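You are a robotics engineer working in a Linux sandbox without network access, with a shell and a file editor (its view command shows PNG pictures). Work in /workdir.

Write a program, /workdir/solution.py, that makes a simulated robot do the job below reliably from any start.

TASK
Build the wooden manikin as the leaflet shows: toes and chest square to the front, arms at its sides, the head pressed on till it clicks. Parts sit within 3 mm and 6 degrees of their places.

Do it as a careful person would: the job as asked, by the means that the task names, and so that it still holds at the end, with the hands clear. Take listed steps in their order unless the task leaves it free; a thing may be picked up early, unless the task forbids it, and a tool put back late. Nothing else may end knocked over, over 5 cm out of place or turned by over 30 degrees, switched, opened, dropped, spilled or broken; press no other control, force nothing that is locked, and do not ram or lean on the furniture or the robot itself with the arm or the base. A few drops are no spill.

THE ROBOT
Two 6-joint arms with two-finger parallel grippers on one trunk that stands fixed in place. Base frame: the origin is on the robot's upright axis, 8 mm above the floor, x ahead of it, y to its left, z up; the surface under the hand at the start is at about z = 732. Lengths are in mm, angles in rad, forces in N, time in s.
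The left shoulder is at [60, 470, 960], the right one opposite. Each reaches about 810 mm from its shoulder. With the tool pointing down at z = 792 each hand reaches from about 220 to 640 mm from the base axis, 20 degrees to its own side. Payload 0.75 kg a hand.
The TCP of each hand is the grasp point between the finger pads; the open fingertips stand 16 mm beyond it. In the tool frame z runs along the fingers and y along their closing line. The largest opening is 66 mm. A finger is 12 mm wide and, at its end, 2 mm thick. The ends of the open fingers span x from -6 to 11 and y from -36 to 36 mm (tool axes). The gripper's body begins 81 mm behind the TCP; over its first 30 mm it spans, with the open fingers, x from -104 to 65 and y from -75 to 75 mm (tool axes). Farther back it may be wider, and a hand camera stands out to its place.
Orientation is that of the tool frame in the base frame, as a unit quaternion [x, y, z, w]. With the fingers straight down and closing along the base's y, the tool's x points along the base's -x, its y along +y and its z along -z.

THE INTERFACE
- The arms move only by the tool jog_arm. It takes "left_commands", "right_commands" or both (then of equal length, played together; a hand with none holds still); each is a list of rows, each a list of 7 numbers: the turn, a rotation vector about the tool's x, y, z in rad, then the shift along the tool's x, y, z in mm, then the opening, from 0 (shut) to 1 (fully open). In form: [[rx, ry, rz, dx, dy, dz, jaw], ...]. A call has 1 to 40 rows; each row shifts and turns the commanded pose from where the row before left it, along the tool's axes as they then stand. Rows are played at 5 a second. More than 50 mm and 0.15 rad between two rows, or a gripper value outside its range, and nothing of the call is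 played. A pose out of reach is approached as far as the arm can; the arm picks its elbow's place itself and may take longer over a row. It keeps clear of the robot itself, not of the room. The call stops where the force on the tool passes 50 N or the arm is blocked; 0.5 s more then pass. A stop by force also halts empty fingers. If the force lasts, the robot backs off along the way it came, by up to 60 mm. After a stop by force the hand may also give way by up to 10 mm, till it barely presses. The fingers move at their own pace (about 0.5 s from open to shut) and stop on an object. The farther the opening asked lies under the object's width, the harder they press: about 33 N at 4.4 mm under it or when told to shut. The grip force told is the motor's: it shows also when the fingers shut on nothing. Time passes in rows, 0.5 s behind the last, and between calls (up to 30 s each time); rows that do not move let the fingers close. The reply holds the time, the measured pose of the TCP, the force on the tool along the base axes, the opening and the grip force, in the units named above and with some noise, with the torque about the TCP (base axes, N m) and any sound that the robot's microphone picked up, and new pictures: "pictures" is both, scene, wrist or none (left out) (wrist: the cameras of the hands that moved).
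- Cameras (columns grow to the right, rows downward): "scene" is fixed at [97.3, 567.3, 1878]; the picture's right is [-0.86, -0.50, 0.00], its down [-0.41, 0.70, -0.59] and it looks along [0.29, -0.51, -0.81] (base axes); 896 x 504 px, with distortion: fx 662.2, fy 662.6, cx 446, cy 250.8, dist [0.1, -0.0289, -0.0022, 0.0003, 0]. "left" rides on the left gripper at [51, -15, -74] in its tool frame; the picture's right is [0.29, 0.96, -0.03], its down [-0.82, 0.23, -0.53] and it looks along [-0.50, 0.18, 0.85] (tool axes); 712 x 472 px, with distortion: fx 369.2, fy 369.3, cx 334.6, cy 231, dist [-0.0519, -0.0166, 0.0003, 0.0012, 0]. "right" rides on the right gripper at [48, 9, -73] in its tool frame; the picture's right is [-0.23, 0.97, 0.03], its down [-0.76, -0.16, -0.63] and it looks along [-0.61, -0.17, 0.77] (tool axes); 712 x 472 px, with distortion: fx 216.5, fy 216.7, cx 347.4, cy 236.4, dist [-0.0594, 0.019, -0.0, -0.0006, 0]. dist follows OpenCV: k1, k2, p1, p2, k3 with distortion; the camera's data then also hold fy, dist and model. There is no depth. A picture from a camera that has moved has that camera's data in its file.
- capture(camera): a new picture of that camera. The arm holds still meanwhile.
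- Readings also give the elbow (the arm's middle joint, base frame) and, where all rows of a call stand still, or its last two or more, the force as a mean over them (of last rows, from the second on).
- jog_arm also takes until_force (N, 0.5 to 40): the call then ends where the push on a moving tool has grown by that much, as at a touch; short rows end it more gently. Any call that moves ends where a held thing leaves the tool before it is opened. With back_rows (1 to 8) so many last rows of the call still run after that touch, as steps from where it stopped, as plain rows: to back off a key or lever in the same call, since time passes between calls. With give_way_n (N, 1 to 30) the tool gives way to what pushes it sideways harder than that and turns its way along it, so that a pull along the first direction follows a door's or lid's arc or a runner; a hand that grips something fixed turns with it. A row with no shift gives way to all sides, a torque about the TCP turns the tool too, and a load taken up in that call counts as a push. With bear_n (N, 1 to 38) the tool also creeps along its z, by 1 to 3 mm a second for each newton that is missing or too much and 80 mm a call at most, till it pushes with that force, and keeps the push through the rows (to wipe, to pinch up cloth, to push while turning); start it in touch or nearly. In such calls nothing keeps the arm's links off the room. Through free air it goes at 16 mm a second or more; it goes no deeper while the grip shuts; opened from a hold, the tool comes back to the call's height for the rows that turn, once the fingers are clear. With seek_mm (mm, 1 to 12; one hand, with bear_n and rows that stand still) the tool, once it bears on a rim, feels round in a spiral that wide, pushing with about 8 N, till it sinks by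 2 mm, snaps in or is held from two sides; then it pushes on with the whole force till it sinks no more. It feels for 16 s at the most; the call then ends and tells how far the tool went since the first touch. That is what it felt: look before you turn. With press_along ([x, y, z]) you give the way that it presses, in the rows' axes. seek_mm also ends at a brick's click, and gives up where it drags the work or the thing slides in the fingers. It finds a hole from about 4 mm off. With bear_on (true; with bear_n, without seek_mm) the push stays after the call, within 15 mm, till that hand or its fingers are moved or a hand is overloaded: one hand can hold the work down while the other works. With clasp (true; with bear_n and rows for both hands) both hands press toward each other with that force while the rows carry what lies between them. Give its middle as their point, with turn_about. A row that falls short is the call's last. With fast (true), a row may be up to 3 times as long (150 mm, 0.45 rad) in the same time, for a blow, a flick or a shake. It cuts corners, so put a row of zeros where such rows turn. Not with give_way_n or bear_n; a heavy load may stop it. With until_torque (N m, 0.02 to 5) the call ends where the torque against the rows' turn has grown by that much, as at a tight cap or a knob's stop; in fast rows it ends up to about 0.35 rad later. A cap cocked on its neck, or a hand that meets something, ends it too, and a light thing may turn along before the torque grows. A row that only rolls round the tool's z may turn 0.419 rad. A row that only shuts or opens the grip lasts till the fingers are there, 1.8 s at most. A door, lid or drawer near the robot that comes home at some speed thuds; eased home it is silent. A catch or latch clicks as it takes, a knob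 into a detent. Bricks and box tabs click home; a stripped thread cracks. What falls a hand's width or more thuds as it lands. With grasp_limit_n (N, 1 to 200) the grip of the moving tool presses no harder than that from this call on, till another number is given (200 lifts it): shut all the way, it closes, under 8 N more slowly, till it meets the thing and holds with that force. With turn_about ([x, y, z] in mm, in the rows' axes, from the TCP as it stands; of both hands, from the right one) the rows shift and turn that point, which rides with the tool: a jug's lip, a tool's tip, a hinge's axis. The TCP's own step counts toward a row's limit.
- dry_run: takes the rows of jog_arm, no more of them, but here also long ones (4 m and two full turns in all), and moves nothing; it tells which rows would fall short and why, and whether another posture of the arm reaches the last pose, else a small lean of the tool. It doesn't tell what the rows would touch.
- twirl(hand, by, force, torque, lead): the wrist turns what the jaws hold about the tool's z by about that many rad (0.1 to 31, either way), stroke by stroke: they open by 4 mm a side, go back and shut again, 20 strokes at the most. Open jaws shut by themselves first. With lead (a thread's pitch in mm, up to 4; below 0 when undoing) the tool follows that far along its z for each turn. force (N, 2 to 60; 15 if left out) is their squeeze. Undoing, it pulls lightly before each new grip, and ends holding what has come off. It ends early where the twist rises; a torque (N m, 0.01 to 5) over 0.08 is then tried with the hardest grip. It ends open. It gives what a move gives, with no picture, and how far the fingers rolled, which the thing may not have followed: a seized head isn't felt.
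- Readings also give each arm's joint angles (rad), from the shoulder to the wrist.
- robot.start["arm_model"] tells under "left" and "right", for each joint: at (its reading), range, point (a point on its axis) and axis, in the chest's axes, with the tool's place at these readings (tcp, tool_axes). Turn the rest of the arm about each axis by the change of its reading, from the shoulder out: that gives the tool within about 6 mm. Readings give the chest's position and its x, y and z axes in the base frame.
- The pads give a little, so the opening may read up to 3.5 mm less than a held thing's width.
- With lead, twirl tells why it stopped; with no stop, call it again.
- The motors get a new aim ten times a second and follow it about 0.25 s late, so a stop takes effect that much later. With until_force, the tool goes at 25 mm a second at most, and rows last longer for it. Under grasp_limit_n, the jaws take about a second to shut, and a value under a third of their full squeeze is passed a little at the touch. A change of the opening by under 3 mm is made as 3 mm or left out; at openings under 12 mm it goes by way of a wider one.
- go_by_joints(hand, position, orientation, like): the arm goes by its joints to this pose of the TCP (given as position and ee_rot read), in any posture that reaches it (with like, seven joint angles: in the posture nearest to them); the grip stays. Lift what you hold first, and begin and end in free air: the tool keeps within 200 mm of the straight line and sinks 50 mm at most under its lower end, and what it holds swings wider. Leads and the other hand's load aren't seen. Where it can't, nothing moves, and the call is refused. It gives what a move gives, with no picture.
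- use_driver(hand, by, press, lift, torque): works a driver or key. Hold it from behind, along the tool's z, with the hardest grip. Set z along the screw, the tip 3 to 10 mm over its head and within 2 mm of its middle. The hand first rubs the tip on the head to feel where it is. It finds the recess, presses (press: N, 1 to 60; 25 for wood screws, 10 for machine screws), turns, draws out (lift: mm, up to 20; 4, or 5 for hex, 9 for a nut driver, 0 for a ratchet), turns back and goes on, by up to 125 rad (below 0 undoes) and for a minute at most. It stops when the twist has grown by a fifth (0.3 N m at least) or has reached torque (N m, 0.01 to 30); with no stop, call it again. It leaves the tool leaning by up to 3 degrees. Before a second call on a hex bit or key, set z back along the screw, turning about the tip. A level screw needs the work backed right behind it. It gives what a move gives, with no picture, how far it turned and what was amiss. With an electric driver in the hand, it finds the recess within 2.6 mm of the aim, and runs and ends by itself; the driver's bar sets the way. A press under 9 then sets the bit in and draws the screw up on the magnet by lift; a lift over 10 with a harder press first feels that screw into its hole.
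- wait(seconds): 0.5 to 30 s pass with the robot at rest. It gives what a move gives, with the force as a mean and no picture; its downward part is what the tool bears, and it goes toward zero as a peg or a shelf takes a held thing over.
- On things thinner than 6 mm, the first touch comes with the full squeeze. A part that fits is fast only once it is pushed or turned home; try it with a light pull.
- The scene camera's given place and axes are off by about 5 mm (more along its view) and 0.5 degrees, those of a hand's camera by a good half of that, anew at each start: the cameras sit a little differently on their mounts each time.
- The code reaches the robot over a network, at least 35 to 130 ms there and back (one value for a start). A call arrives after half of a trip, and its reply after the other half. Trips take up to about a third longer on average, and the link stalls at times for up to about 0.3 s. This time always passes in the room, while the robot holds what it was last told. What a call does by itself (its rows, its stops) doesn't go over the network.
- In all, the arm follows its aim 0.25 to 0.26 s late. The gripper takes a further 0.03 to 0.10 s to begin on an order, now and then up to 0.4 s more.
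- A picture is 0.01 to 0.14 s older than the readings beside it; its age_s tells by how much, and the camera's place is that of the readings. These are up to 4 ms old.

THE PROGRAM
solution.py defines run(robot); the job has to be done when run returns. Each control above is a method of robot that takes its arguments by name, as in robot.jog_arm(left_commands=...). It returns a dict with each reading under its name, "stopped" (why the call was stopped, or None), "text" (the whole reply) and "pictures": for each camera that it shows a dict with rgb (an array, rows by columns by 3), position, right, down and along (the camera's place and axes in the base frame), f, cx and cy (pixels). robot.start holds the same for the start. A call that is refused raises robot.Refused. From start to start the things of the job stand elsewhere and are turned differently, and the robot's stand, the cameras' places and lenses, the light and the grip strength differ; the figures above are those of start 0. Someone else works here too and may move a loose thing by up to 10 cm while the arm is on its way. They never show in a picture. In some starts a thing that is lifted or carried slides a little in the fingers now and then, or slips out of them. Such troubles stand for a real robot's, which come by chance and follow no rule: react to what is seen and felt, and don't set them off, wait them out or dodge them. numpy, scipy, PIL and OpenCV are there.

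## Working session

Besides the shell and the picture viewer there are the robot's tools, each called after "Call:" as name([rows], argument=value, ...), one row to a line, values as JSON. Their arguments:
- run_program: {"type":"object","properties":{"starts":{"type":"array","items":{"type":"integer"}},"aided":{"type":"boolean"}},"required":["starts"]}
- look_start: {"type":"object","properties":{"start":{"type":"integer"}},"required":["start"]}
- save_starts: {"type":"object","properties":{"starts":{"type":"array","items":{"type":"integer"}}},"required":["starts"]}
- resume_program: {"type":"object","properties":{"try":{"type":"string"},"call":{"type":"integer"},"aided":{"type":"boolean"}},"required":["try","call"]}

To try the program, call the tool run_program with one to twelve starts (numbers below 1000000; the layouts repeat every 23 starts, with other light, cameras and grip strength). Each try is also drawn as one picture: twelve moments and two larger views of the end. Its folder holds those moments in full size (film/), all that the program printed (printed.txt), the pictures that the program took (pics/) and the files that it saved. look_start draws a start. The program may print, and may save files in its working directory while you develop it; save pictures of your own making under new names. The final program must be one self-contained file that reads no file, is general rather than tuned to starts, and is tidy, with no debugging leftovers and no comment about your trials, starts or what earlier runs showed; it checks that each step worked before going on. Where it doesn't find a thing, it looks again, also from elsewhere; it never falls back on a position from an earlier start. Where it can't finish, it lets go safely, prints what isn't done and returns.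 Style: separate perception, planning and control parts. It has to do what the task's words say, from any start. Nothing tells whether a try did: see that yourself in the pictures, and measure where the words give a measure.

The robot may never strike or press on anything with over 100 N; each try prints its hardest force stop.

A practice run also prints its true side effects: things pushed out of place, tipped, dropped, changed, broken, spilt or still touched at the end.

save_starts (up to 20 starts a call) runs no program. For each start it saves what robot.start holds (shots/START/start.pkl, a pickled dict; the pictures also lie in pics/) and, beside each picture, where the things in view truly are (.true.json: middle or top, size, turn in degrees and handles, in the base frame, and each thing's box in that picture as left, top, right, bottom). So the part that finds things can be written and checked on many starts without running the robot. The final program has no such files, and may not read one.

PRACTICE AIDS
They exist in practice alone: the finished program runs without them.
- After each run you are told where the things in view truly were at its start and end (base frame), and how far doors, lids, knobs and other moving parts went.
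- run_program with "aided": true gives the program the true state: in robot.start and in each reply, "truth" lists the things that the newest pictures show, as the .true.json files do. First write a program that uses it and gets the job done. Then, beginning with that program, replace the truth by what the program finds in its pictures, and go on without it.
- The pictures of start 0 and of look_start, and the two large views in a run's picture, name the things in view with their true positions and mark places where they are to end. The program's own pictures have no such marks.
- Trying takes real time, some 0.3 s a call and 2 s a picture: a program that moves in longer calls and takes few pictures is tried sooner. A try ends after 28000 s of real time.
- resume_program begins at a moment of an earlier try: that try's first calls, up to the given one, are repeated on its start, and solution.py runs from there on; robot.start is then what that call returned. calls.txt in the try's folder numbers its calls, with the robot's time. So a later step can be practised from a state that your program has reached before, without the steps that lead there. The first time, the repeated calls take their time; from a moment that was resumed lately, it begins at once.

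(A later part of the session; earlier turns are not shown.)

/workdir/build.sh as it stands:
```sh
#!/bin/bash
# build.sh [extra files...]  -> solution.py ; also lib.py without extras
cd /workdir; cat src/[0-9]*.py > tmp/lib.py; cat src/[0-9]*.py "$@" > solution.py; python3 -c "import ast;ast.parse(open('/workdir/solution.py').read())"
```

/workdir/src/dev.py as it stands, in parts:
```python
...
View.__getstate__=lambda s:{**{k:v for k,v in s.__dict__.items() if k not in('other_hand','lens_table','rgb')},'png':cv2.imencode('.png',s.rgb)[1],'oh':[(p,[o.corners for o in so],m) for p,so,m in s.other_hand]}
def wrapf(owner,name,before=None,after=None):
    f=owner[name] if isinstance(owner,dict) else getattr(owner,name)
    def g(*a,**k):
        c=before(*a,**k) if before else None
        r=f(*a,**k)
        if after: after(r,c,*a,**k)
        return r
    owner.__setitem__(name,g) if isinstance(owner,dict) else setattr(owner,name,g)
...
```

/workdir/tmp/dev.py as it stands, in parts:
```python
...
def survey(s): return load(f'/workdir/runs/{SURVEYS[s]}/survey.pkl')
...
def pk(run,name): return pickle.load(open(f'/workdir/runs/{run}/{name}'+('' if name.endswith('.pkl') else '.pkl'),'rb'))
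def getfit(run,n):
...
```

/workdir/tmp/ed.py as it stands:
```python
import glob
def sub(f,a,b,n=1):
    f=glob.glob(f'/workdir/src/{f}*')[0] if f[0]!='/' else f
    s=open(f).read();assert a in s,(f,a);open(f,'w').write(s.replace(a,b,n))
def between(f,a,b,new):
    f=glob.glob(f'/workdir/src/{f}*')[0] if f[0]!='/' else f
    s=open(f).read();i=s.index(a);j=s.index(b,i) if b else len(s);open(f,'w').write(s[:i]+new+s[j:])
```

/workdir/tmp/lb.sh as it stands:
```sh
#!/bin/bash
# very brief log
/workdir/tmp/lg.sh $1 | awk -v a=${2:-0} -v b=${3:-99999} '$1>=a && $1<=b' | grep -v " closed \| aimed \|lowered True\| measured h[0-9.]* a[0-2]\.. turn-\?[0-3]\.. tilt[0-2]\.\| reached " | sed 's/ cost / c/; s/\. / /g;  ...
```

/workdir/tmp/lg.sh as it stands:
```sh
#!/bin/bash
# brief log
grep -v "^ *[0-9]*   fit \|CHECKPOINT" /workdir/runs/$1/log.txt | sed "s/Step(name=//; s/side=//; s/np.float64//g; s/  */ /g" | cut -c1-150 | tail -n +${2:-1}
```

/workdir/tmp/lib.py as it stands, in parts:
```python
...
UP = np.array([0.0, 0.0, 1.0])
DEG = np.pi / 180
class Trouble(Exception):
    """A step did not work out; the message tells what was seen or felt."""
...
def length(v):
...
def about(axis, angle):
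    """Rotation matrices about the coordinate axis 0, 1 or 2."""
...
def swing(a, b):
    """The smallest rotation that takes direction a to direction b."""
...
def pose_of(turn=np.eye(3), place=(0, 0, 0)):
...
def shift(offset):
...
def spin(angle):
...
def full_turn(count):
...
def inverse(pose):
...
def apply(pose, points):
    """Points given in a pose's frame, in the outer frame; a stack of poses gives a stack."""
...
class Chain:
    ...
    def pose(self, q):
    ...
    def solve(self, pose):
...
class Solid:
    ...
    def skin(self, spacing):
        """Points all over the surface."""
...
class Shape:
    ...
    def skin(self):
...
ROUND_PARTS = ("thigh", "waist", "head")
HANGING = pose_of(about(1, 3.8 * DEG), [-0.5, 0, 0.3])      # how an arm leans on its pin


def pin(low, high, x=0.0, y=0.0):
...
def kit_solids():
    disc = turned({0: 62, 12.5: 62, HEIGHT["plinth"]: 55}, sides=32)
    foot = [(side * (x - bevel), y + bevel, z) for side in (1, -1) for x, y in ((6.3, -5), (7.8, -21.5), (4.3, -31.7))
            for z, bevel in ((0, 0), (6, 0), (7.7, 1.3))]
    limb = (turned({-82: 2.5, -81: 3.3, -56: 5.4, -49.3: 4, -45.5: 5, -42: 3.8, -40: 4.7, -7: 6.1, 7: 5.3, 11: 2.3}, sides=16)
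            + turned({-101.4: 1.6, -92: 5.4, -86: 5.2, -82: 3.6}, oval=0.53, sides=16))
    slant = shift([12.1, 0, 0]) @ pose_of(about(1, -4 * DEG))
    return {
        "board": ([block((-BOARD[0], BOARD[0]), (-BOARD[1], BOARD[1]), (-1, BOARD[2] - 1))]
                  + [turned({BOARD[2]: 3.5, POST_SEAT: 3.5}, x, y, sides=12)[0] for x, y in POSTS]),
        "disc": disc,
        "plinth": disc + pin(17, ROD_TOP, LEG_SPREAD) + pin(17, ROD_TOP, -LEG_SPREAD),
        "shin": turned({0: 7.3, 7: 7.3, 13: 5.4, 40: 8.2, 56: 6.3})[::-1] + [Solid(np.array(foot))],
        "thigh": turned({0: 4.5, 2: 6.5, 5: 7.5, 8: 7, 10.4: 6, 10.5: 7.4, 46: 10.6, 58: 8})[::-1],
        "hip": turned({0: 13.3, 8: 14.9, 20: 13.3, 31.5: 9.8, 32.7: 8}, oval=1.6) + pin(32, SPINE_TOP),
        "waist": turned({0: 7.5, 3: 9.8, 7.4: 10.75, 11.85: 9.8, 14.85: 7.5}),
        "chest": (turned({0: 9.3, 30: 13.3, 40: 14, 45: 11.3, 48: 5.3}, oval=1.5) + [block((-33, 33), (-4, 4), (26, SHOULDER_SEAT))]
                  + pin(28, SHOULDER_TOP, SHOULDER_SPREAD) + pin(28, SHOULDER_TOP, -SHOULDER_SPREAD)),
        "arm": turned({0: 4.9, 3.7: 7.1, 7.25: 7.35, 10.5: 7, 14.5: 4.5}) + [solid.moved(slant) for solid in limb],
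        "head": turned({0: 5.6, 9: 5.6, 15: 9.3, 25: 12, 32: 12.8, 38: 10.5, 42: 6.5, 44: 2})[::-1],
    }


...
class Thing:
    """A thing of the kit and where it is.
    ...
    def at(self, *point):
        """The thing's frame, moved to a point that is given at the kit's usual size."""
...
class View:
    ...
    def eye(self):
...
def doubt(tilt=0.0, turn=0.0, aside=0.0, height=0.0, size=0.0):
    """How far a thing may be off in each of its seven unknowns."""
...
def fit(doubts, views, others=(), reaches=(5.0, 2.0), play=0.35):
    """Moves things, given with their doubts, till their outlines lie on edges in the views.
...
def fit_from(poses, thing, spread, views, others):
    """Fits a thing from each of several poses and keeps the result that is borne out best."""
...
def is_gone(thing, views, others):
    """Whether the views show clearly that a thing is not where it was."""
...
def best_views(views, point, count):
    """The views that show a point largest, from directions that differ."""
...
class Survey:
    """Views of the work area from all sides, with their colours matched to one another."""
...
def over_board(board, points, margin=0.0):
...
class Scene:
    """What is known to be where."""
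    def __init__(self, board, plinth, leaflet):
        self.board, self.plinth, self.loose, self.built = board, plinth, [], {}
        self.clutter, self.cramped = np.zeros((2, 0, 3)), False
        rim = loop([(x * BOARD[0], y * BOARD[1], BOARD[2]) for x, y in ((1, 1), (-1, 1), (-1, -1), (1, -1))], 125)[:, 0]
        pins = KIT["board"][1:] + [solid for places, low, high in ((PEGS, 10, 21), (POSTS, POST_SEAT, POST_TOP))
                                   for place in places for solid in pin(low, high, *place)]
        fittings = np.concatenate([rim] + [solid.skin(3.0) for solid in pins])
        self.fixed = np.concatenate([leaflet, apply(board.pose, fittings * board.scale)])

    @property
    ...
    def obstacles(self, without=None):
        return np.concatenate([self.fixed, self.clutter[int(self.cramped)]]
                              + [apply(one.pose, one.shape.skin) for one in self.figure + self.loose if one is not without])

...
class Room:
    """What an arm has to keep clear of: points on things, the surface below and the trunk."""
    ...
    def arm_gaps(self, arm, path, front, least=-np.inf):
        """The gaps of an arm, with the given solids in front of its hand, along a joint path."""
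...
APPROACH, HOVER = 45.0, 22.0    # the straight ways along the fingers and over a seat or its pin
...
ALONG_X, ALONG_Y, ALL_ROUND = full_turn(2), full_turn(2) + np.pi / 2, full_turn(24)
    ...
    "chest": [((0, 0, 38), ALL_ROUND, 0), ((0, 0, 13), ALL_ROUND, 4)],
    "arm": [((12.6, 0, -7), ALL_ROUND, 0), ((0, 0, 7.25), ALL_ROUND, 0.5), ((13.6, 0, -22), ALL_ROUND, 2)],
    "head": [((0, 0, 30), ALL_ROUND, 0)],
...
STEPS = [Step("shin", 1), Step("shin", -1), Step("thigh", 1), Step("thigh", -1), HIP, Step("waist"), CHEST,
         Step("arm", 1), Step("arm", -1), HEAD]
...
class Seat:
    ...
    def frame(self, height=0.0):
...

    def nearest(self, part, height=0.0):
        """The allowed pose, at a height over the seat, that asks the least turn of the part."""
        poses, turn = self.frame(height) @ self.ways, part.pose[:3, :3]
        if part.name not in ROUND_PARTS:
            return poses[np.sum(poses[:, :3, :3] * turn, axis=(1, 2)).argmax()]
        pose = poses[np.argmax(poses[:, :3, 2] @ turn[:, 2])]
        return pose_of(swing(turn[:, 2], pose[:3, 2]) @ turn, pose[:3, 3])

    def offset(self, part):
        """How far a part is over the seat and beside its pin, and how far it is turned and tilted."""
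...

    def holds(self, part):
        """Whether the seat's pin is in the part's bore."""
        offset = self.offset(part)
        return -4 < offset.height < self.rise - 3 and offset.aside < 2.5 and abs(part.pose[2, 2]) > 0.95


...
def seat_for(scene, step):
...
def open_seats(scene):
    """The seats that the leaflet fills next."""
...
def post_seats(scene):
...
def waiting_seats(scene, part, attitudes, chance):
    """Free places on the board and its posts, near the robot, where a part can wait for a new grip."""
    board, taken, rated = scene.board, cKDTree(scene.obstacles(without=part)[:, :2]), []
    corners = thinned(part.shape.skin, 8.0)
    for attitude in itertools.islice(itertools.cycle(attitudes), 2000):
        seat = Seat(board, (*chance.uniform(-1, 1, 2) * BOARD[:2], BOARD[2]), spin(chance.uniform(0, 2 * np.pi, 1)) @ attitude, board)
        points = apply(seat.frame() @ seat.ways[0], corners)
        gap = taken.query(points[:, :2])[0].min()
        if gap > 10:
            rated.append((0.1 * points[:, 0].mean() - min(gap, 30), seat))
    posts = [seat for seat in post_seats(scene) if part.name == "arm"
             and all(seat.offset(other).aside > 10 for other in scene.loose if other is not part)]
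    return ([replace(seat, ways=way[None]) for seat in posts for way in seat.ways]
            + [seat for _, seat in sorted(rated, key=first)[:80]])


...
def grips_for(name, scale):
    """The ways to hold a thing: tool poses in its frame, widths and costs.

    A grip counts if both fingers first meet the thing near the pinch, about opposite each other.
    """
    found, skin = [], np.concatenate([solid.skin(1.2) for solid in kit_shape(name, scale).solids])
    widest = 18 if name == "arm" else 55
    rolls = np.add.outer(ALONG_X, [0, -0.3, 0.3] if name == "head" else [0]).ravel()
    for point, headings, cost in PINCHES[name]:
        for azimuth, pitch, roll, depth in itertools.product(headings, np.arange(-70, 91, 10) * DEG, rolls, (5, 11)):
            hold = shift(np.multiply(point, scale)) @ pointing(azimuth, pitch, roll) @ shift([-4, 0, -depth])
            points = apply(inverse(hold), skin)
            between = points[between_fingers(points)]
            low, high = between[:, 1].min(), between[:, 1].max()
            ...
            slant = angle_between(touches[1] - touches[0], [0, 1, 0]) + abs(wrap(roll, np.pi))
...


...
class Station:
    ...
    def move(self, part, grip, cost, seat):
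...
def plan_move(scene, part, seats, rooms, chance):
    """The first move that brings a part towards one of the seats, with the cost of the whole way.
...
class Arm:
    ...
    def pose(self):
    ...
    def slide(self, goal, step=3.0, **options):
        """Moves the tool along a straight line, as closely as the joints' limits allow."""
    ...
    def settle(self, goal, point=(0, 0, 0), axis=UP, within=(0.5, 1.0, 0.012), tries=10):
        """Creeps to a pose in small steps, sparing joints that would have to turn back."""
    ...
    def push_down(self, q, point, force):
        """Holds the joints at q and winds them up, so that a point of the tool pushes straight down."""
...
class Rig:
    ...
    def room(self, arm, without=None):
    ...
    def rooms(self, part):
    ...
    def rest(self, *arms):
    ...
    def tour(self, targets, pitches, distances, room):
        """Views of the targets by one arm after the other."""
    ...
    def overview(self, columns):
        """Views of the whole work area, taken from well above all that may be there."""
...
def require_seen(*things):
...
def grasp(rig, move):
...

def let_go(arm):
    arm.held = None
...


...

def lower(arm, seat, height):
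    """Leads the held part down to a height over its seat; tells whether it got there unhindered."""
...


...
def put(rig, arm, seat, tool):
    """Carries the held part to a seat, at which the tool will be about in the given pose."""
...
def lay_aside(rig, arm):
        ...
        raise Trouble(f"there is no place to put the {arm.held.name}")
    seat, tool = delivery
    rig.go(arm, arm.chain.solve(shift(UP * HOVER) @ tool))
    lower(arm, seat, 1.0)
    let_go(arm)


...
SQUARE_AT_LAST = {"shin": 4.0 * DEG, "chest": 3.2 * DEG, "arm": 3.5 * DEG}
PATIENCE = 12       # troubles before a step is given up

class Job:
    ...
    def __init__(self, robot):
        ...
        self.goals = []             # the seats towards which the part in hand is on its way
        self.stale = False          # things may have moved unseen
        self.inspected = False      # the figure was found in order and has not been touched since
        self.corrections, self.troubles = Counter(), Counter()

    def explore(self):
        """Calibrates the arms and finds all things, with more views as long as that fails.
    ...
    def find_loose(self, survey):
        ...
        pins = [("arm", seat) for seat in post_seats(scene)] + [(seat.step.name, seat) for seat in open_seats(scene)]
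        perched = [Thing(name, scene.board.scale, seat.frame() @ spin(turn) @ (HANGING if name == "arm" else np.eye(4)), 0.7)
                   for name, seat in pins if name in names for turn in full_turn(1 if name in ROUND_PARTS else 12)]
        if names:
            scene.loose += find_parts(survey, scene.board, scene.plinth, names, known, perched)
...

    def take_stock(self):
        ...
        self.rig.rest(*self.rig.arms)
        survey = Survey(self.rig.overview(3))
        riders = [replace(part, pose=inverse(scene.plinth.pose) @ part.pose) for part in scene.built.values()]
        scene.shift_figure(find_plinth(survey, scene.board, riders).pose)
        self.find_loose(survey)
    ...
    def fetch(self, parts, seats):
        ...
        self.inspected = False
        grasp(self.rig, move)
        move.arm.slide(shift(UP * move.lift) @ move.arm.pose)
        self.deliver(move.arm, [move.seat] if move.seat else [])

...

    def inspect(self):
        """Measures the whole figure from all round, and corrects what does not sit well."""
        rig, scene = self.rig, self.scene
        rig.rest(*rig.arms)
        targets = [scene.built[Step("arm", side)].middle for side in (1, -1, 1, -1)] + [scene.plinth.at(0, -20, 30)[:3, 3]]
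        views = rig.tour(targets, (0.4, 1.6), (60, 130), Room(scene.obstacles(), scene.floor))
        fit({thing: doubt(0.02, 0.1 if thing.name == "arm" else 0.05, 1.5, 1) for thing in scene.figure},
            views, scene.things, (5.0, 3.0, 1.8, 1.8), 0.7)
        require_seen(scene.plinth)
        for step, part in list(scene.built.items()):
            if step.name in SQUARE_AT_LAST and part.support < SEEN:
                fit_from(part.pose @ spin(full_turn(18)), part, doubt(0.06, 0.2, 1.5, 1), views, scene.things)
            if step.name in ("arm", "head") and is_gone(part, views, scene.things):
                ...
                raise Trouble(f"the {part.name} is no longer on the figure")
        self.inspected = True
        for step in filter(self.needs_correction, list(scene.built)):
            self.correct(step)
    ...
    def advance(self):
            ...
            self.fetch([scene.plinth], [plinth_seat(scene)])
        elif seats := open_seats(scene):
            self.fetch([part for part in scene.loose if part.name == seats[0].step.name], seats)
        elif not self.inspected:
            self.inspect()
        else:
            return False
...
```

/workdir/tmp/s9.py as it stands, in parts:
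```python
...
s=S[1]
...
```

```bash
cd /workdir/tmp && cat > e40.py <<'EOF'
from ed import *
# arm grips
sub('22_','''HANGING = pose_of(about(1, 3.8 * DEG), [-0.5, 0, 0.3])      # how an arm leans on its pin
''','''SPLAY = pose_of(about(1, -4 * DEG))                         # how an arm's limb slants away from its bore
HANGING = pose_of(about(1, 3.8 * DEG), [-0.5, 0, 0.3])      # how an arm leans on its pin
''')
sub('22_','''    slant = shift([12.1, 0, 0]) @ pose_of(about(1, -4 * DEG))
''','''    slant = shift([12.1, 0, 0]) @ SPLAY
''')
sub('42_','''((13.6, 0, -22), ALL_ROUND, 2)],''','''((13.6, 0, -22), ALL_ROUND, 2), ((16.1, 0, -57), ALL_ROUND, 3)],''')
sub('42_','''    widest = 18 if name == "arm" else 55
''','''    widest, depths, axes = (18, (5, 12.5), SPLAY) if name == "arm" else (55, (5, 11), np.eye(4))
''')
sub('42_','''rolls, (5, 11)):
            hold = shift(np.multiply(point, scale)) @ pointing''','''rolls, depths):
            hold = shift(np.multiply(point, scale)) @ axes @ pointing''')
# scene
sub('34_','''        self.board, self.plinth, self.loose, self.built = board, plinth, [], {}
''','''        self.board, self.plinth, self.leaflet, self.loose, self.built = board, plinth, leaflet, [], {}
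''')
sub('34_','''        fittings = np.concatenate([rim] + [solid.skin(3.0) for solid in pins])
        self.fixed = np.concatenate([leaflet, apply(board.pose, fittings * board.scale)])
''','''        self.fittings = np.concatenate([rim] + [solid.skin(3.0) for solid in pins]) * board.scale
''')
sub('34_','''np.concatenate([self.fixed, self.clutter[int(self.cramped)]]''','''np.concatenate([self.leaflet, apply(self.board.pose, self.fittings), self.clutter[int(self.cramped)]]''')
sub('60_','''        survey = Survey(self.rig.overview(3))
''','''        survey = Survey(self.rig.overview(3))
        fit({scene.board: doubt(0, 0.03, 8)}, survey.views, reaches=(20.0, 10.0, 2.9))
''')
COMPAT='''
def _scs(s,d):
    s.__dict__.update(d)
    if 'fixed' in d and 'leaflet' not in d:
        m=over_board(s.board,s.fixed,3);s.leaflet=s.fixed[~m];s.fittings=apply(inverse(s.board.pose),s.fixed[m])
Scene.__setstate__=_scs
'''
sub('/workdir/src/dev.py','def wrapf(',COMPAT[1:]+'def wrapf(')
open('/workdir/tmp/dev.py','a').write(COMPAT)
EOF
python3 e40.py && cd .. && ./build.sh src/dev.py && cd tmp && cat dev.py | head -70 && time python3 s9.py && time python3 s8.py | tail -22
```

```text
import os;os.environ["OPENBLAS_NUM_THREADS"]="1"
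import sys,pickle,time,glob,os; sys.path.insert(0,'/workdir/tmp')
from lib import *
import lib
from plot import plot,mont
np.set_printoptions(precision=2,suppress=True,linewidth=170)
def load(name):
    def conv(o):
        if isinstance(o,list): return [conv(a) for a in o]
        if isinstance(o,dict):
            if '__c' in o:
                v=object.__new__(getattr(lib,o['__c']));v.__dict__.update({k:conv(a) for k,a in o.items()})
                if o['__c']=='Chain' and 'foot' not in o: v.foot=np.eye(4)
                if o['__c']=='View': v.other_hand=[(P,fingers(round(w))+PALM,1.5) for P,w in o.get('oh',[])]
                return v
            return {k:conv(v) for k,v in o.items()}
        return o
    return conv(pickle.load(open(name,'rb')))
def ortho(view,origin,ex,ey,xr,yr,k=4,grid=10,gain=None):
    """picture of the plane through origin spanned by ex (right), ey (up)"""
    X,Y=np.meshgrid(np.arange(xr[0],xr[1],1/k),np.arange(yr[1],yr[0],-1/k))
    px=view.project(origin+X[...,None]*ex+Y[...,None]*ey).astype(np.float32)
    im=cv2.remap(view.rgb[...,::-1].copy(),px[...,0],px[...,1],cv2.INTER_CUBIC)
    if gain: im=(255*(im/255.)**gain).astype(np.uint8)
    if grid:
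        o=im.copy()
        for x in np.arange(np.ceil(xr[0]/grid),xr[1]/grid)*grid:
            cv2.line(o,(int((x-xr[0])*k),0),(int((x-xr[0])*k),9999),(255,255,0) if x else (0,0,255))
            if x%(2*grid)==0: cv2.putText(im,f'{x:g}',(int((x-xr[0])*k)+1,10),0,.33,(255,0,0))
        for y in np.arange(np.ceil(yr[0]/grid),yr[1]/grid)*grid:
            cv2.line(o,(0,int((yr[1]-y)*k)),(9999,int((yr[1]-y)*k)),(255,255,0) if y else (0,0,255))
            if y%(2*grid)==0: cv2.putText(im,f'{y:g}',(1,int((yr[1]-y)*k)-1),0,.33,(255,0,0))
        im=cv2.addWeighted(im,.75,o,.25,0)
    return im
def facing(v,c,half=(35,35),k=4,grid=10,up=UP,gain=None):
    a=unit(c-v.eye);ex=unit(np.cross(a,up));return ortho(v,c,ex,np.cross(ex,a),(-half[0],half[0]),(-half[1],half[1]),k,grid,gain)
def label(im,t): cv2.putText(im,str(t),(2,im.shape[0]-4),0,.4,(0,0,255));return im

def overlay(v,ths,c=None,half=(35,35),k=5,up=UP,gain=None,hide=True):
    c=ths[0].middle if c is None else c
    a=unit(c-v.eye);ex=unit(np.cross(a,up));ey=np.cross(ex,a)
    im=ortho(v,c,ex,ey,(-half[0],half[0]),(-half[1],half[1]),k,0,gain)
    for t in ths:
        p,o=t.shape.outline(apply(inverse(t.pose),v.eye));p=apply(t.pose,p)
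        h=hidden(v.eye,p+.7*unit(v.eye-p),v.hands+[(u.pose,u.shape.solids,0) for u in ths if u is not t]) if hide else np.zeros(len(p),bool)
        r=p-v.eye;p=v.eye+r*((c-v.eye)@a/(r@a))[:,None]-c
        for x,y,hh in zip((p@ex+half[0])*k,(half[1]-p@ey)*k,h):
            if not hh and 0<=y<im.shape[0]-1 and 0<=x<im.shape[1]-1: im[int(y):int(y)+2,int(x):int(x)+2]=(255,0,0)
    return im
SURVEYS={0:'020_start0',2:'022_start2',13:'022_start13',14:'022_start14',15:'022_start15',16:'022_start16',20:'022_start20',133:'021_start133',137:'021_start137'}
def survey(s): return load(f'/workdir/runs/{SURVEYS[s]}/survey.pkl')
def true_things(s,b):
    from truth import things
    TT=things(s%23);T=[t for t in TT if 'board' in t['name']][0];B=b.pose@inverse(shift(np.array(T['centre'])-UP*T['size'][2]/2)@spin(T['yaw']*DEG))
    return [(t['name'].replace('manikin ','').split()[0],apply(B,np.array(t['centre'])),t['yaw'],t['tilt']) for t in TT if 'centre' in t and 'yaw' in t]
def boxc(t): c=t.shape.corners;return apply(t.pose,(c.min(0)+c.max(0))/2)
cv2.setNumThreads(1)

def _vs(s,d):
    s.__dict__.update(d)
    if 'png' in d: s.rgb=cv2.imdecode(d['png'],1);s.other_hand=[(p,[Solid(c) for c in so],m) for p,so,m in d['oh']]
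View.__setstate__=_vs
def pk(run,name): return pickle.load(open(f'/workdir/runs/{run}/{name}'+('' if name.endswith('.pkl') else '.pkl'),'rb'))
def getfit(run,n):
    d,before,ids,others,reaches=pk(run,f'fit{n}');return d,before,[pk(run,i) for i in ids],others,reaches
def grid(rows,name='/workdir/tmp/m1.png'):
    rows=[np.hstack(r) for r in rows];w=max(r.shape[1] for r in rows);cv2.imwrite(name,np.vstack([np.pad(r,((0,0),(0,w-r.shape[1]),(0,0))) for r in rows]))
def trace(run):
    f=open(f'/workdir/runs/{run}/trace.pkl','rb');T=[]
    try:
[[  -0.96    0.09    0.25  475.62]
 [   0.25   -0.03    0.97 -176.68]
 [   0.09    1.      0.01  760.16]
 [   0.      0.      0.      1.  ]] 753.3289777411953 752.694664578947 2913
0.6561512647157901 [-0.06 -0.06 -2.96 13.11 -7.04 -0.09]
left None [] 0 0
right None [2.67 3.3  4.19 4.54 4.82] 24 424
left Step(name='arm', side=1) [4.54 4.76 4.85 4.85 5.22] 24 381
right Step(name='arm', side=1) [2.69 2.85 3.06 3.22 3.55] 24 760
[ 14.   4. -23.] [-0.09  0.03 -1.  ] [0.01] [3.79]
[ 14.  -3. -23.] [-0.09  0.03 -1.  ] [0.01] [-3.68]
[ 14.  -3. -23.] [-0.09  0.03 -1.  ] [0.01] [-3.68]
[ 14.   4. -23.] [-0.09  0.03 -1.  ] [0.01] [3.79]
[13.  4. -7.] [-0.09  0.03 -1.  ] [0.01] [3.74]
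[ 17.   4. -59.] [-0.09  0.03 -1.  ] [0.01] [3.82]
[ 17.  -3. -59.] [-0.09  0.03 -1.  ] [0.01] [-3.64]
[ 17.   4. -59.] [-0.09  0.03 -1.  ] [0.01] [3.82]
[ 17.  -3. -59.] [-0.09  0.03 -1.  ] [0.01] [-3.64]
[ 16.  -3. -59.] [ 0.16 -0.05 -0.99] [0.01] [-4.46]
 [   8.97    0.21  560.39  -56.47    0.91    0.96    1.   1737.  ]
 [   8.52    0.65  543.54  -60.59    0.74    0.7     1.     27.  ]
 [   8.81    0.35  548.59  -51.82    0.89    1.07    0.    245.  ]]
left None [0.79 0.82 0.9  1.2  1.43] 24
right None [5.32 5.33 5.45] 3
left Step(name='arm', side=1) [4.53 4.58 4.59 4.59 4.73] 24
right Step(name='arm', side=1) [3.03 3.14 3.28 4.12 4.25] 24
left Step(name='arm', side=-1) [10.23 12.22] 2
right Step(name='arm', side=-1) [0.61 1.85 2.44 2.46 2.52] 24
inf
1.5 [ 0.07  0.   -1.  ] 15.1 [array([inf, inf]), array([inf, inf])]
2.1 [ 0.36  0.17 -0.92] 15.1 [array([inf, inf]), array([inf, inf])]
6.0 [1.   0.   0.07] 15.1 [array([inf, inf]), array([inf, inf])]
2.0 [ 0.4   0.09 -0.91] 15.1 [array([inf, inf]), array([inf, inf])]
2.3 [ 0.81  0.   -0.59] 15.1 [array([inf, inf]), array([inf, inf])]
2.8 [ 0.07 -0.   -1.  ] 15.1 [array([inf, inf]), array([inf, inf])]
2.4 [ 0.67  0.17 -0.72] 15.1 [array([inf, inf]), array([inf, inf])]
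1.5 [ 0.07 -0.   -1.  ] 15.1 [array([inf, inf]), array([inf, inf])]
2.2 [ 0.67 -0.17 -0.72] 15.1 [array([inf, inf]), array([inf, inf])]
0.8 [ 0.41  0.   -0.91] 15.1 [array([inf, inf]), array([inf, inf])]
1.2 [ 0.81  0.   -0.59] 15.1 [array([inf, inf]), array([inf, inf])]
2.6 [ 0.07  0.   -1.  ] 15.1 [array([inf, inf]), array([inf, inf])]
real	0m2.761s
user	0m2.566s
sys	0m0.064s

real	0m3.253s
user	0m3.176s
sys	0m0.070s
```

```bash
cd /workdir/tmp && cat > s10.py <<'EOF'
from dev import *
j=pk(sys.argv[1],sys.argv[2]);sc=j.scene;rig=j.rig
seats=open_seats(sc);t=time.time()
for p in [p for p in sc.loose if p.name==seats[0].step.name]:
    m=plan_move(sc,p,seats,rig.rooms(p),rig.chance)
    print(p.middle,m.arm.side,m.cost,m.width,apply(m.hold,np.array([4,0,8.])),(p.pose@m.hold)[:3,2],m.seat and (m.seat.step,m.seat.point),m.arm.chain.solve(p.pose@m.hold),time.time()-t)
EOF
python3 s10.py 037_start2 ck742; ./lb.sh 037_start14 | grep -n "inspect\|INSPECT" | head; grep "inspect" ../runs/037_start14/log.txt | cut -c1-400 | head -8
```

```text
[529.77 141.85 875.14] left 9.756370551903172 15.097938691496974 [1.22 0.   4.71] [-0.   -0.35 -0.94] None [-0.51  0.71  1.15 -0.34  1.07 -2.  ] 8.97272777557373
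[ 515.25 -263.61  875.69] right 1.093451557356222 12.530262043283203 [ 12.11   0.   -10.07] [-0.01  0.33 -0.94] (Step(name='arm', side=-1), (np.float64(29.5), 0, 28.5)) [0.23 0.54 1.52 0.45 1.06 1.51] 9.194765329360962
37:1066 INSPECTED True arm+ -1.3, arm- -0.6, chest 0.7, shin+ 0.8, shin- -0.1 TRUE arm+ -1, arm- -2, chest 1, shin+ 2, shin- -23
1065   fit 124 inspect lllllrrrrr plinth s0.79 n1591 r[-0.   0.2  0.7] d[ 0.1 -0.2  0.8] shin s0.48 n637 r[-0.9 -1.8  2. ] d[ 0.1 -1.6  1.4] shin s0.57 n824 r[-0.5 -0.2  0.4] d[0.  0.5 0.5] thigh s0.49 n430 r[-0.4  0.5  1.6] d[-0.6  0.6 -0.5] thigh s0.55 n561 r[-0.1  0.5  0.8] d[-0.1  1.  -0.2] hip s0.53 n666 r[-0.  -1.1 -1.3] d[0.1 0.3 0.2] waist s0.55 n214 r[-0.  -0.2  0.6] d[-0.4 -0.8 -0.2] che
```

```bash
cd /workdir/tmp && cat > e41.py <<'EOF'
from ed import *
sub('42_','''    def nearest(self, part, height=0.0):''','''    def perches(self, name, count):
        """Poses, so many all round, in which a part of that name may sit on the pin."""
        return self.frame() @ spin(full_turn(1 if name in ROUND_PARTS else count)) @ (HANGING if name == "arm" else np.eye(4))

    def nearest(self, part, height=0.0):''')
between('60_','        perched = [','        if names:','''        perched = [Thing(name, scene.board.scale, pose, 0.7) for name, seat in pins if name in names for pose in seat.perches(name, 12)]
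''')
between('60_','    def inspect(self):','        self.inspected = True\n','''    def inspect(self):
        """Measures the figure from all round, and corrects what does not sit well."""
        rig, scene = self.rig, self.scene
        rig.rest(*rig.arms)
        targets = 2 * [scene.plinth.at(0, -20, 30)[:3, 3], *(part.middle for part in scene.figure if part.name == "arm")]
        views = rig.tour(targets, (0.4, 1.6), (60, 130), Room(scene.obstacles(), scene.floor))
        locate_figure(scene, views)
        for step, part in list(scene.built.items()):
            if step.name in ("arm", "head") and is_gone(part, views, scene.things):
                del scene.built[step]
                raise Trouble(f"the {part.name} is no longer on the figure")
''')
sub('52_','''def lower(arm''','''def locate_figure(scene, views):
    """Measures all built parts at once; any of them may have turned far on its pin."""
    doubts = {thing: doubt(0.02, 0.1 if thing.name == "arm" else 0.05, 1.5, 1) for thing in scene.figure}
    fit(doubts, views, scene.things, (5.0, 3.0), 0.7)
    for step, part in scene.built.items():
        if step.name in ("shin", "chest", "arm"):
            fit_from([part.pose, *seat_for(scene, step).perches(step.name, 20)], part, doubt(0.03, 0.15, 1.5, 1),
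                     best_views(views, part.middle, 6), scene.things)
    fit(doubts, views, scene.things, (3.0, 1.8, 1.8), 0.7)
    require_seen(scene.plinth)


def lower(arm''')
EOF
python3 e41.py && cd .. && ./build.sh src/dev.py && cd tmp && grep -H "fit [0-9]* inspect" ../runs/0{31,32,33,34,35,36,37}*/log.txt | cut -c1-70; grep -H INSPECTED ../runs/*/log.txt | cut -c1-200
```

```text
../runs/031_start4/log.txt:1067   fit 114 inspect lllllrrrrr plinth s0
../runs/031_start4/log.txt:1144   fit 122 inspect lllllrrrrr plinth s0
../runs/031_start4/log.txt:1222   fit 130 inspect lllllrrrrr plinth s0
../runs/031_start4/log.txt:1344   fit 145 inspect lllllrrrrr plinth s0
../runs/031_start4/log.txt:1439   fit 155 inspect lllllrrrrr plinth s0
../runs/031_start4/log.txt:1515   fit 163 inspect lllllrrrrr plinth s0
../runs/031_start4/log.txt:1593   fit 171 inspect lllllrrrrr plinth s0
../runs/031_start8/log.txt: 864   fit 82 inspect lllllrrrrr plinth s0.
../runs/031_start8/log.txt: 941   fit 90 inspect lllllrrrrr plinth s0.
../runs/031_start8/log.txt:1020   fit 98 inspect lllllrrrrr plinth s0.
../runs/031_start8/log.txt:1103   fit 106 inspect lllllrrrrr plinth s0
../runs/031_start8/log.txt:1182   fit 114 inspect lllllrrrrr plinth s0
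../runs/031_start8/log.txt:1355   fit 129 inspect lllllrrrrr plinth s0
../runs/031_start8/log.txt:1431   fit 137 inspect lllllrrrrr plinth s0
../runs/031_start8/log.txt:1508   fit 145 inspect lllllrrrrr plinth s0
../runs/031_start8/log.txt:1586   fit 153 inspect lllllrrrrr plinth s0
../runs/031_start8/log.txt:1665   fit 161 inspect lllllrrrrr plinth s0
../runs/031_start8/log.txt:1767   fit 173 inspect lllllrrrrr plinth s0
../runs/035_start8/log.txt: 923   fit 10 inspect lllllrrrrr plinth s0.
../runs/035_start8/log.txt:1002   fit 15 inspect lllllrrrrr plinth s0.
../runs/035_start8/log.txt:1054   fit 18 inspect lllllrrrrr plinth s0.
../runs/035_start8/log.txt:1108   fit 21 inspect lllllrrrrr plinth s0.
../runs/035_start8/log.txt:1189   fit 26 inspect lllllrrrrr plinth s0.
../runs/036_start8/log.txt: 925   fit 10 inspect lllllrrrrr plinth s0.
../runs/036_start8/log.txt:1006   fit 15 inspect lllllrrrrr plinth s0.
../runs/036_start8/log.txt:1065   fit 18 inspect lllllrrrrr plinth s0.
../runs/036_start8/log.txt:1123   fit 21 inspect lllllrrrrr plinth s0.
../runs/036_start8/log.txt:1200   fit 29 inspect lllllrrrrr plinth s0.
../runs/036_start8/log.txt:1260   fit 32 inspect lllllrrrrr plinth s0.
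../runs/036_start8/log.txt:1314   fit 35 inspect lllllrrrrr plinth s0.
../runs/037_start14/log.txt:1065   fit 124 inspect lllllrrrrr plinth s
../runs/035_start8/log.txt: 967 INSPECTED False arm+ 1.6, arm- -1.5, chest -1.5, shin+ 0.8, shin- -0.9 TRUE arm+ -3, arm- 3, chest -1, shin+ 2, shin- -1
../runs/035_start8/log.txt:1019 INSPECTED False arm+ 4.4, arm- 0.3, chest -1.6, shin+ 3.3, shin- -0.1 TRUE arm+ -1, arm- 5, chest 0, shin+ 2, shin- -1
../runs/035_start8/log.txt:1073 INSPECTED False arm+ -0.7, arm- -3.4, chest -0.0, shin+ 2.6, shin- 0.1 TRUE arm+ -3, arm- 1, chest -2, shin+ 2, shin- -1
../runs/035_start8/log.txt:1154 INSPECTED False arm+ -0.8, arm- 0.8, chest -1.6, shin+ 1.4, shin- -0.5 TRUE arm+ -2, arm- 2, chest -1, shin+ 2, shin- -1
../runs/035_start8/log.txt:1190 INSPECTED True arm+ -2.9, arm- 0.7, chest -1.3, shin+ 3.6, shin- -0.3 TRUE arm+ -2, arm- 2, chest -1, shin+ 2, shin- -1
../runs/036_start8/log.txt: 971 INSPECTED False arm+ 1.6, arm- 0.7, chest -1.0, shin+ 1.0, shin- -0.7 TRUE arm+ 0, arm- 1, chest -2, shin+ 2, shin- -1
../runs/036_start8/log.txt:1030 INSPECTED False arm+ -0.5, arm- 2.1, chest -2.9, shin+ 2.9, shin- 0.4 TRUE arm+ 0, arm- 1, chest -3, shin+ 2, shin- -1
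../runs/036_start8/log.txt:1088 INSPECTED False arm+ -0.8, arm- -0.1, chest -3.0, shin+ 2.1, shin- 0.5 TRUE arm+ -1, arm- -1, chest -3, shin+ 2, shin- -1
../runs/036_start8/log.txt:1165 INSPECTED False arm+ 0.4, arm- -2.1, chest -0.3, shin+ 1.4, shin- -0.3 TRUE arm+ 3, arm- 6, chest 0, shin+ 1, shin- -1
../runs/036_start8/log.txt:1225 INSPECTED False arm+ 1.4, arm- 5.5, chest 0.9, shin+ 2.8, shin- 0.5 TRUE arm+ 1, arm- 5, chest -1, shin+ 1, shin- -1
../runs/036_start8/log.txt:1279 INSPECTED False arm+ 0.1, arm- 4.7, chest -0.2, shin+ 1.5, shin- -0.1 TRUE arm+ -1, arm- 8, chest 2, shin+ 1, shin- -1
../runs/036_start8/log.txt:1315 INSPECTED True arm+ -1.0, arm- 7.5, chest 2.1, shin+ 1.5, shin- -0.1 TRUE arm+ -1, arm- 8, chest 2, shin+ 1, shin- -1
../runs/037_start14/log.txt:1066 INSPECTED True arm+ -1.3, arm- -0.6, chest 0.7, shin+ 0.8, shin- -0.1 TRUE arm+ -1, arm- -2, chest 1, shin+ 2, shin- -23
```

```bash
cd /workdir/tmp && cat > s11.py <<'EOF'
from dev import *
def case(run,n,ck):
    d,before,views,others,_=getfit(run,n)
    j=pk(run,ck);sc=j.scene
    assert [t.name for t in d]==[t.name for t in sc.figure]
    for t,p in zip(sc.figure,before): t.pose=p
    return sc,views
def turns(sc): return ', '.join(sorted(f"{st.name}{['','+','-'][st.side]} {seat_for(sc,st).offset(p).turn/DEG:.1f}({p.support:.2f})" for st,p in sc.built.items() if st.name in SQUARE_AT_LAST))
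C=[('037_start14',124,'ck1066','-1 -2 1 2 -23'),('035_start8',26,'ck1190','-2 2 -1 2 -1'),('036_start8',35,'ck1315','-1 8 2 1 -1'),('036_start8',32,'ck1279','1 5 -1 1 -1'),('036_start8',29,'ck1225','3 6 0 1 -1'),('036_start8',21,'ck1165','-1 -1 -3 2 -1'),('035_start8',15,'ck1019','-3 3 -1 2 -1')]
if __name__=='__main__':
  for run,n,ck,tr in C:
    sc,views=case(run,n,ck);t=time.time();locate_figure(sc,views);print(turns(sc),'TRUE',tr,round(time.time()-t))
EOF
python3 s11.py
```

```text
arm+ -0.9(0.60), arm- -0.8(0.65), chest 0.7(0.53), shin+ 0.7(0.57), shin- -22.9(0.59) TRUE -1 -2 1 2 -23 8
arm+ -2.9(0.58), arm- 0.8(0.57), chest -1.3(0.60), shin+ 3.6(0.64), shin- -0.4(0.62) TRUE -2 2 -1 2 -1 7
arm+ -1.2(0.64), arm- 7.8(0.62), chest 2.1(0.54), shin+ 1.4(0.61), shin- -0.3(0.63) TRUE -1 8 2 1 -1 7
arm+ 1.9(0.61), arm- 4.7(0.63), chest -0.2(0.56), shin+ 1.2(0.63), shin- -0.2(0.61) TRUE 1 5 -1 1 -1 8
arm+ 1.4(0.60), arm- 6.0(0.62), chest 1.0(0.57), shin+ 2.5(0.62), shin- 0.5(0.56) TRUE 3 6 0 1 -1 8
arm+ 0.3(0.57), arm- -2.3(0.61), chest -3.4(0.57), shin+ 1.1(0.61), shin- -0.2(0.61) TRUE -1 -1 -3 2 -1 7
arm+ -3.9(0.54), arm- 0.3(0.63), chest -1.7(0.60), shin+ 3.3(0.63), shin- -0.0(0.61) TRUE -3 3 -1 2 -1 7
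```

```bash
cd /workdir/tmp && cat > e42.py <<'EOF'
from ed import *
sub('52_','''def let_go(arm):''','''def lift(arm, height, pin):
    """Lifts the held part, off a pin of the given length.

    There it is first set upright and then raised bit by bit, since a leaning bore binds.
    """
    part, start = arm.held, arm.held.pose
    if pin:
        start = shift(part.middle) @ pose_of(swing(start[:3, 2], UP)) @ shift(-part.middle) @ start
        arm.settle(start @ arm.hold, inverse(arm.hold)[:3, 3], within=(0.8, 2.0, 0.025), tries=3)
    for _ in range(12):
        if (risen := (part.pose - start)[2, 3]) < pin - 6:
            arm.slide(shift(UP * (risen + 4)) @ start @ arm.hold, 2.0)
    if risen >= pin - 6:
        arm.slide(shift(UP * height) @ start @ arm.hold)
    if (part.pose - start)[2, 3] < pin + 6:
        arm.push_down(arm.q, np.zeros(3), 0)
        let_go(arm)
        raise Trouble(f"the {part.name} does not come free")


def let_go(arm):''')
sub('60_','''        self.inspected = False
        grasp(self.rig, move)
        move.arm.slide(shift(UP * move.lift) @ move.arm.pose)
''','''        grasp(self.rig, move)
        lift(move.arm, move.lift, sum(post.rise for post in post_seats(self.scene) if post.bears(move.part)))
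''')
sub('60_','''        seat, tool = delivery
        put(rig, arm, seat, tool)
''','''        seat, tool = delivery
        self.inspected &= not seat.step
        put(rig, arm, seat, tool)
''')
sub('60_','''        elif seats := open_seats(scene):
            self.fetch([part for part in scene.loose if part.name == seats[0].step.name], seats)
        elif not self.inspected:
            self.inspect()
''','''        elif not self.inspected and len(scene.built) in INSPECTIONS:
            self.inspect()
        elif seats := open_seats(scene):
            self.fetch([part for part in scene.loose if part.name == seats[0].step.name], seats)
''')
sub('60_','''PATIENCE = 12       # troubles before a step is given up''','''INSPECTIONS = (2, len(STEPS))   # the numbers of parts at which the figure is looked over
PATIENCE = 12                   # troubles before a step is given up''')
sub('60_','''        self.stale = False

    def plan''','''        self.stale = self.inspected = False

    def plan''')
sub('42_','''    def holds(self, part):''','''    def bears(self, part):
        """Whether a part is about on this seat."""
        return length(self.frame()[:3, 3] - part.pose[:3, 3]) < 12

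    def holds(self, part):''')
sub('42_','''             and all(seat.offset(other).aside > 10 for other in scene.loose if other is not part)]''','''             and not any(seat.bears(other) for other in scene.loose if other is not part)]''')
EOF
python3 e42.py && cd .. && ./build.sh src/dev.py
```

```text
(no output)
```

```bash
cd /workdir/tmp && grep -c "def lift" ../src/52_handling.py && cat > e43.py <<'EOF'
from ed import *
between('52_','    for _ in range(6 if arm.held else 2):',None,'''    for _ in range(6 if arm.held else 2):
        if rig.room(arm).arm_gaps(arm, arm.q, arm.front).min() >= 10:
            break
        if arm.held:
            lift(arm, 30.0, 0.0)
        else:
            arm.slide(arm.pose @ shift(-UP * APPROACH / 2))


''')
EOF
python3 e43.py && cd .. && ./build.sh src/dev.py && cat tmp/lg.sh
```

```text
1
#!/bin/bash
# brief log
grep -v "^ *[0-9]*   fit \|CHECKPOINT" /workdir/runs/$1/log.txt | sed "s/Step(name=//; s/side=//; s/np.float64//g; s/  */ /g" | cut -c1-150 | tail -n +${2:-1}
```

Call:
run_program(starts=[209,220])

```text
start 209: the program ran to its end; ended at 1908 s after 1098 calls; force stops 0; side effects: none; picture: runs/039_start209/film.png
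truly, at the start (base frame, mm): manikin plinth middle [318.0, -87.0, 824.0], turned 18.0 degrees; manikin shin middle [570.0, -83.0, 778.0], turned 115.0 degrees; manikin thigh middle [497.0, 149.0, 779.0], turned -72.0 degrees; manikin shin middle [618.0, -192.0, 747.0], turned -20.0 degrees; manikin thigh middle [473.0, -320.0, 779.0], turned -108.0 degrees; hip block middle [447.0, -21.0, 804.0], turned 105.0 degrees; waist ball middle [395.0, -178.0, 757.0], turned -111.0 degrees; chest block middle [341.0, 102.0, 774.0], turned -6.0 degrees; manikin arm middle [530.0, 132.0, 818.0], turned -90.0 degrees; manikin arm middle [510.0, -273.0, 818.0], turned -90.0 degrees; manikin head middle [496.0, -167.0, 772.0], turned -63.0 degrees; manikin board middle [438.0, -84.0, 809.0], turned -90.0 degrees; folded teal t-shirt middle [603.0, 359.0, 789.0]; folded teal t-shirt middle [607.0, 354.0, 769.0]
truly, at the end (base frame, mm): manikin plinth middle [349.0, -91.0, 824.0], turned 19.0 degrees; manikin shin middle [365.0, -98.0, 796.0], turned 20.0 degrees; manikin thigh middle [337.0, -96.0, 854.0], turned -113.0 degrees; manikin shin middle [341.0, -107.0, 796.0], turned 17.0 degrees; manikin thigh middle [361.0, -88.0, 854.0], turned 42.0 degrees; hip block middle [349.0, -91.0, 939.0], turned 19.0 degrees; waist ball middle [349.0, -91.0, 924.0], turned 170.0 degrees; chest block middle [349.0, -91.0, 957.0], turned 20.0 degrees; manikin arm middle [381.0, -79.0, 917.0], turned 21.0 degrees; manikin arm middle [317.0, -103.0, 917.0], turned -162.0 degrees; manikin head middle [349.0, -91.0, 1004.0], turned -65.0 degrees; folded teal t-shirt middle [603.0, 359.0, 789.0]; folded teal t-shirt middle [607.0, 354.0, 769.0]; teal t-shirt middle [610.0, -489.0, 775.0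], its own corners (two of the hem, then the upper outer ends) [[550.0, -494.0, 744.0], [603.0, -487.0, 744.0], [647.0, -589.0, 744.0], [557.0, -413.0, 744.0]], the middle of its top edge [695.0, -496.0, 746.0], 19% lying open
 489 INSPECTED True shin+ 2.6, shin- 0.0 
 985 SOUND heard: snap
1098 INSPECTED True arm+ 3.4, arm- -0.7, chest 1.8, shin+ 0.1, shin- -1.9 
done: the manikin is built and its head has clicked
1098 END 1963s

start 220: the program ran to its end; ended at 657 s after 364 calls; force stops 0; side effects: none; picture: runs/039_start220/film.png
truly, at the start (base frame, mm): manikin plinth middle [313.0, -199.0, 811.0], turned 171.0 degrees; manikin shin middle [429.0, -163.0, 769.0], turned -99.0 degrees; manikin thigh middle [647.0, 117.0, 760.0], turned 7.0 degrees; manikin shin middle [402.0, 54.0, 769.0], turned -18.0 degrees; manikin thigh middle [616.0, -98.0, 760.0], turned -25.0 degrees; hip block middle [351.0, -91.0, 794.0], turned 171.0 degrees; waist ball middle [452.0, 77.0, 749.0], turned 122.0 degrees; chest block middle [328.0, 58.0, 756.0], turned -152.0 degrees; manikin arm middle [576.0, 120.0, 806.0], turned -95.0 degrees; manikin arm middle [521.0, -255.0, 806.0], turned -95.0 degrees; manikin head middle [526.0, -198.0, 753.0], turned 39.0 degrees; manikin board middle [471.0, -73.0, 798.0], turned -95.0 degrees; teal t-shirt middle [588.0, -505.0, 769.0], its own corners (two of the hem, then the upper outer ends) [[528.0, -502.0, 738.0], [582.0, -502.0, 738.0], [613.0, -608.0, 738.0], [546.0, -423.0, 738.0]], the middle of its top edge [672.0, -522.0, 740.0], 19% lying open; folded teal t-shirt middle [651.0, 298.0, 783.0]
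truly, at the end (base frame, mm): manikin plinth middle [308.0, -192.0, 810.0], turned -78.0 degrees; manikin shin middle [430.0, -162.0, 769.0], turned -99.0 degrees; manikin thigh middle [647.0, 117.0, 760.0], turned 7.0 degrees; manikin shin middle [403.0, 54.0, 769.0], turned -18.0 degrees; manikin thigh middle [616.0, -98.0, 760.0], turned -25.0 degrees; hip block middle [352.0, -91.0, 794.0], turned 171.0 degrees; waist ball middle [452.0, 78.0, 749.0], turned 123.0 degrees; chest block middle [328.0, 58.0, 756.0], turned -152.0 degrees; manikin arm middle [577.0, 121.0, 806.0], turned -95.0 degrees; manikin arm middle [522.0, -254.0, 806.0], turned -95.0 degrees; manikin head middle [525.0, -195.0, 753.0], turned 85.0 degrees; teal t-shirt middle [588.0, -505.0, 769.0], its own corners (two of the hem, then the upper outer ends) [[528.0, -502.0, 738.0], [582.0, -502.0, 738.0], [613.0, -608.0, 738.0], [546.0, -423.0, 738.0]], the middle of its top edge [672.0, -522.0, 740.0], 19% lying open
 197 STOP stopped in row 10 (right hand): the held thing left the tool; the commanded pose is now the measured one
trouble: the right arm stopped in row 10 (right hand): the held thing left the tool; the commanded pose is now the measured one
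 272 STOP stopped in row 10 (right hand): the held thing left the tool; the commanded pose is now the measured one
trouble: the right arm stopped in row 10 (right hand): the held thing left the tool; the commanded pose is now the measured one
 347 STOP stopped in row 10 (right hand): the held thing left the tool; the commanded pose is now the measured one
trouble: the right arm stopped in row 10 (right hand): the held thing left the tool; the commanded pose is now the measured one
trouble: the plinth is not seen where it should be
 362 STOP stopped in row 6 (right hand): the held thing left the tool; the commanded pose is now the measured one
not done: shin not in place; shin not in place; thigh not in place; thigh not in place; hip not in place; waist not in place; chest not in place; arm not in place; arm not in place; head not in place; the head has not clicked
 364 END 525s
```

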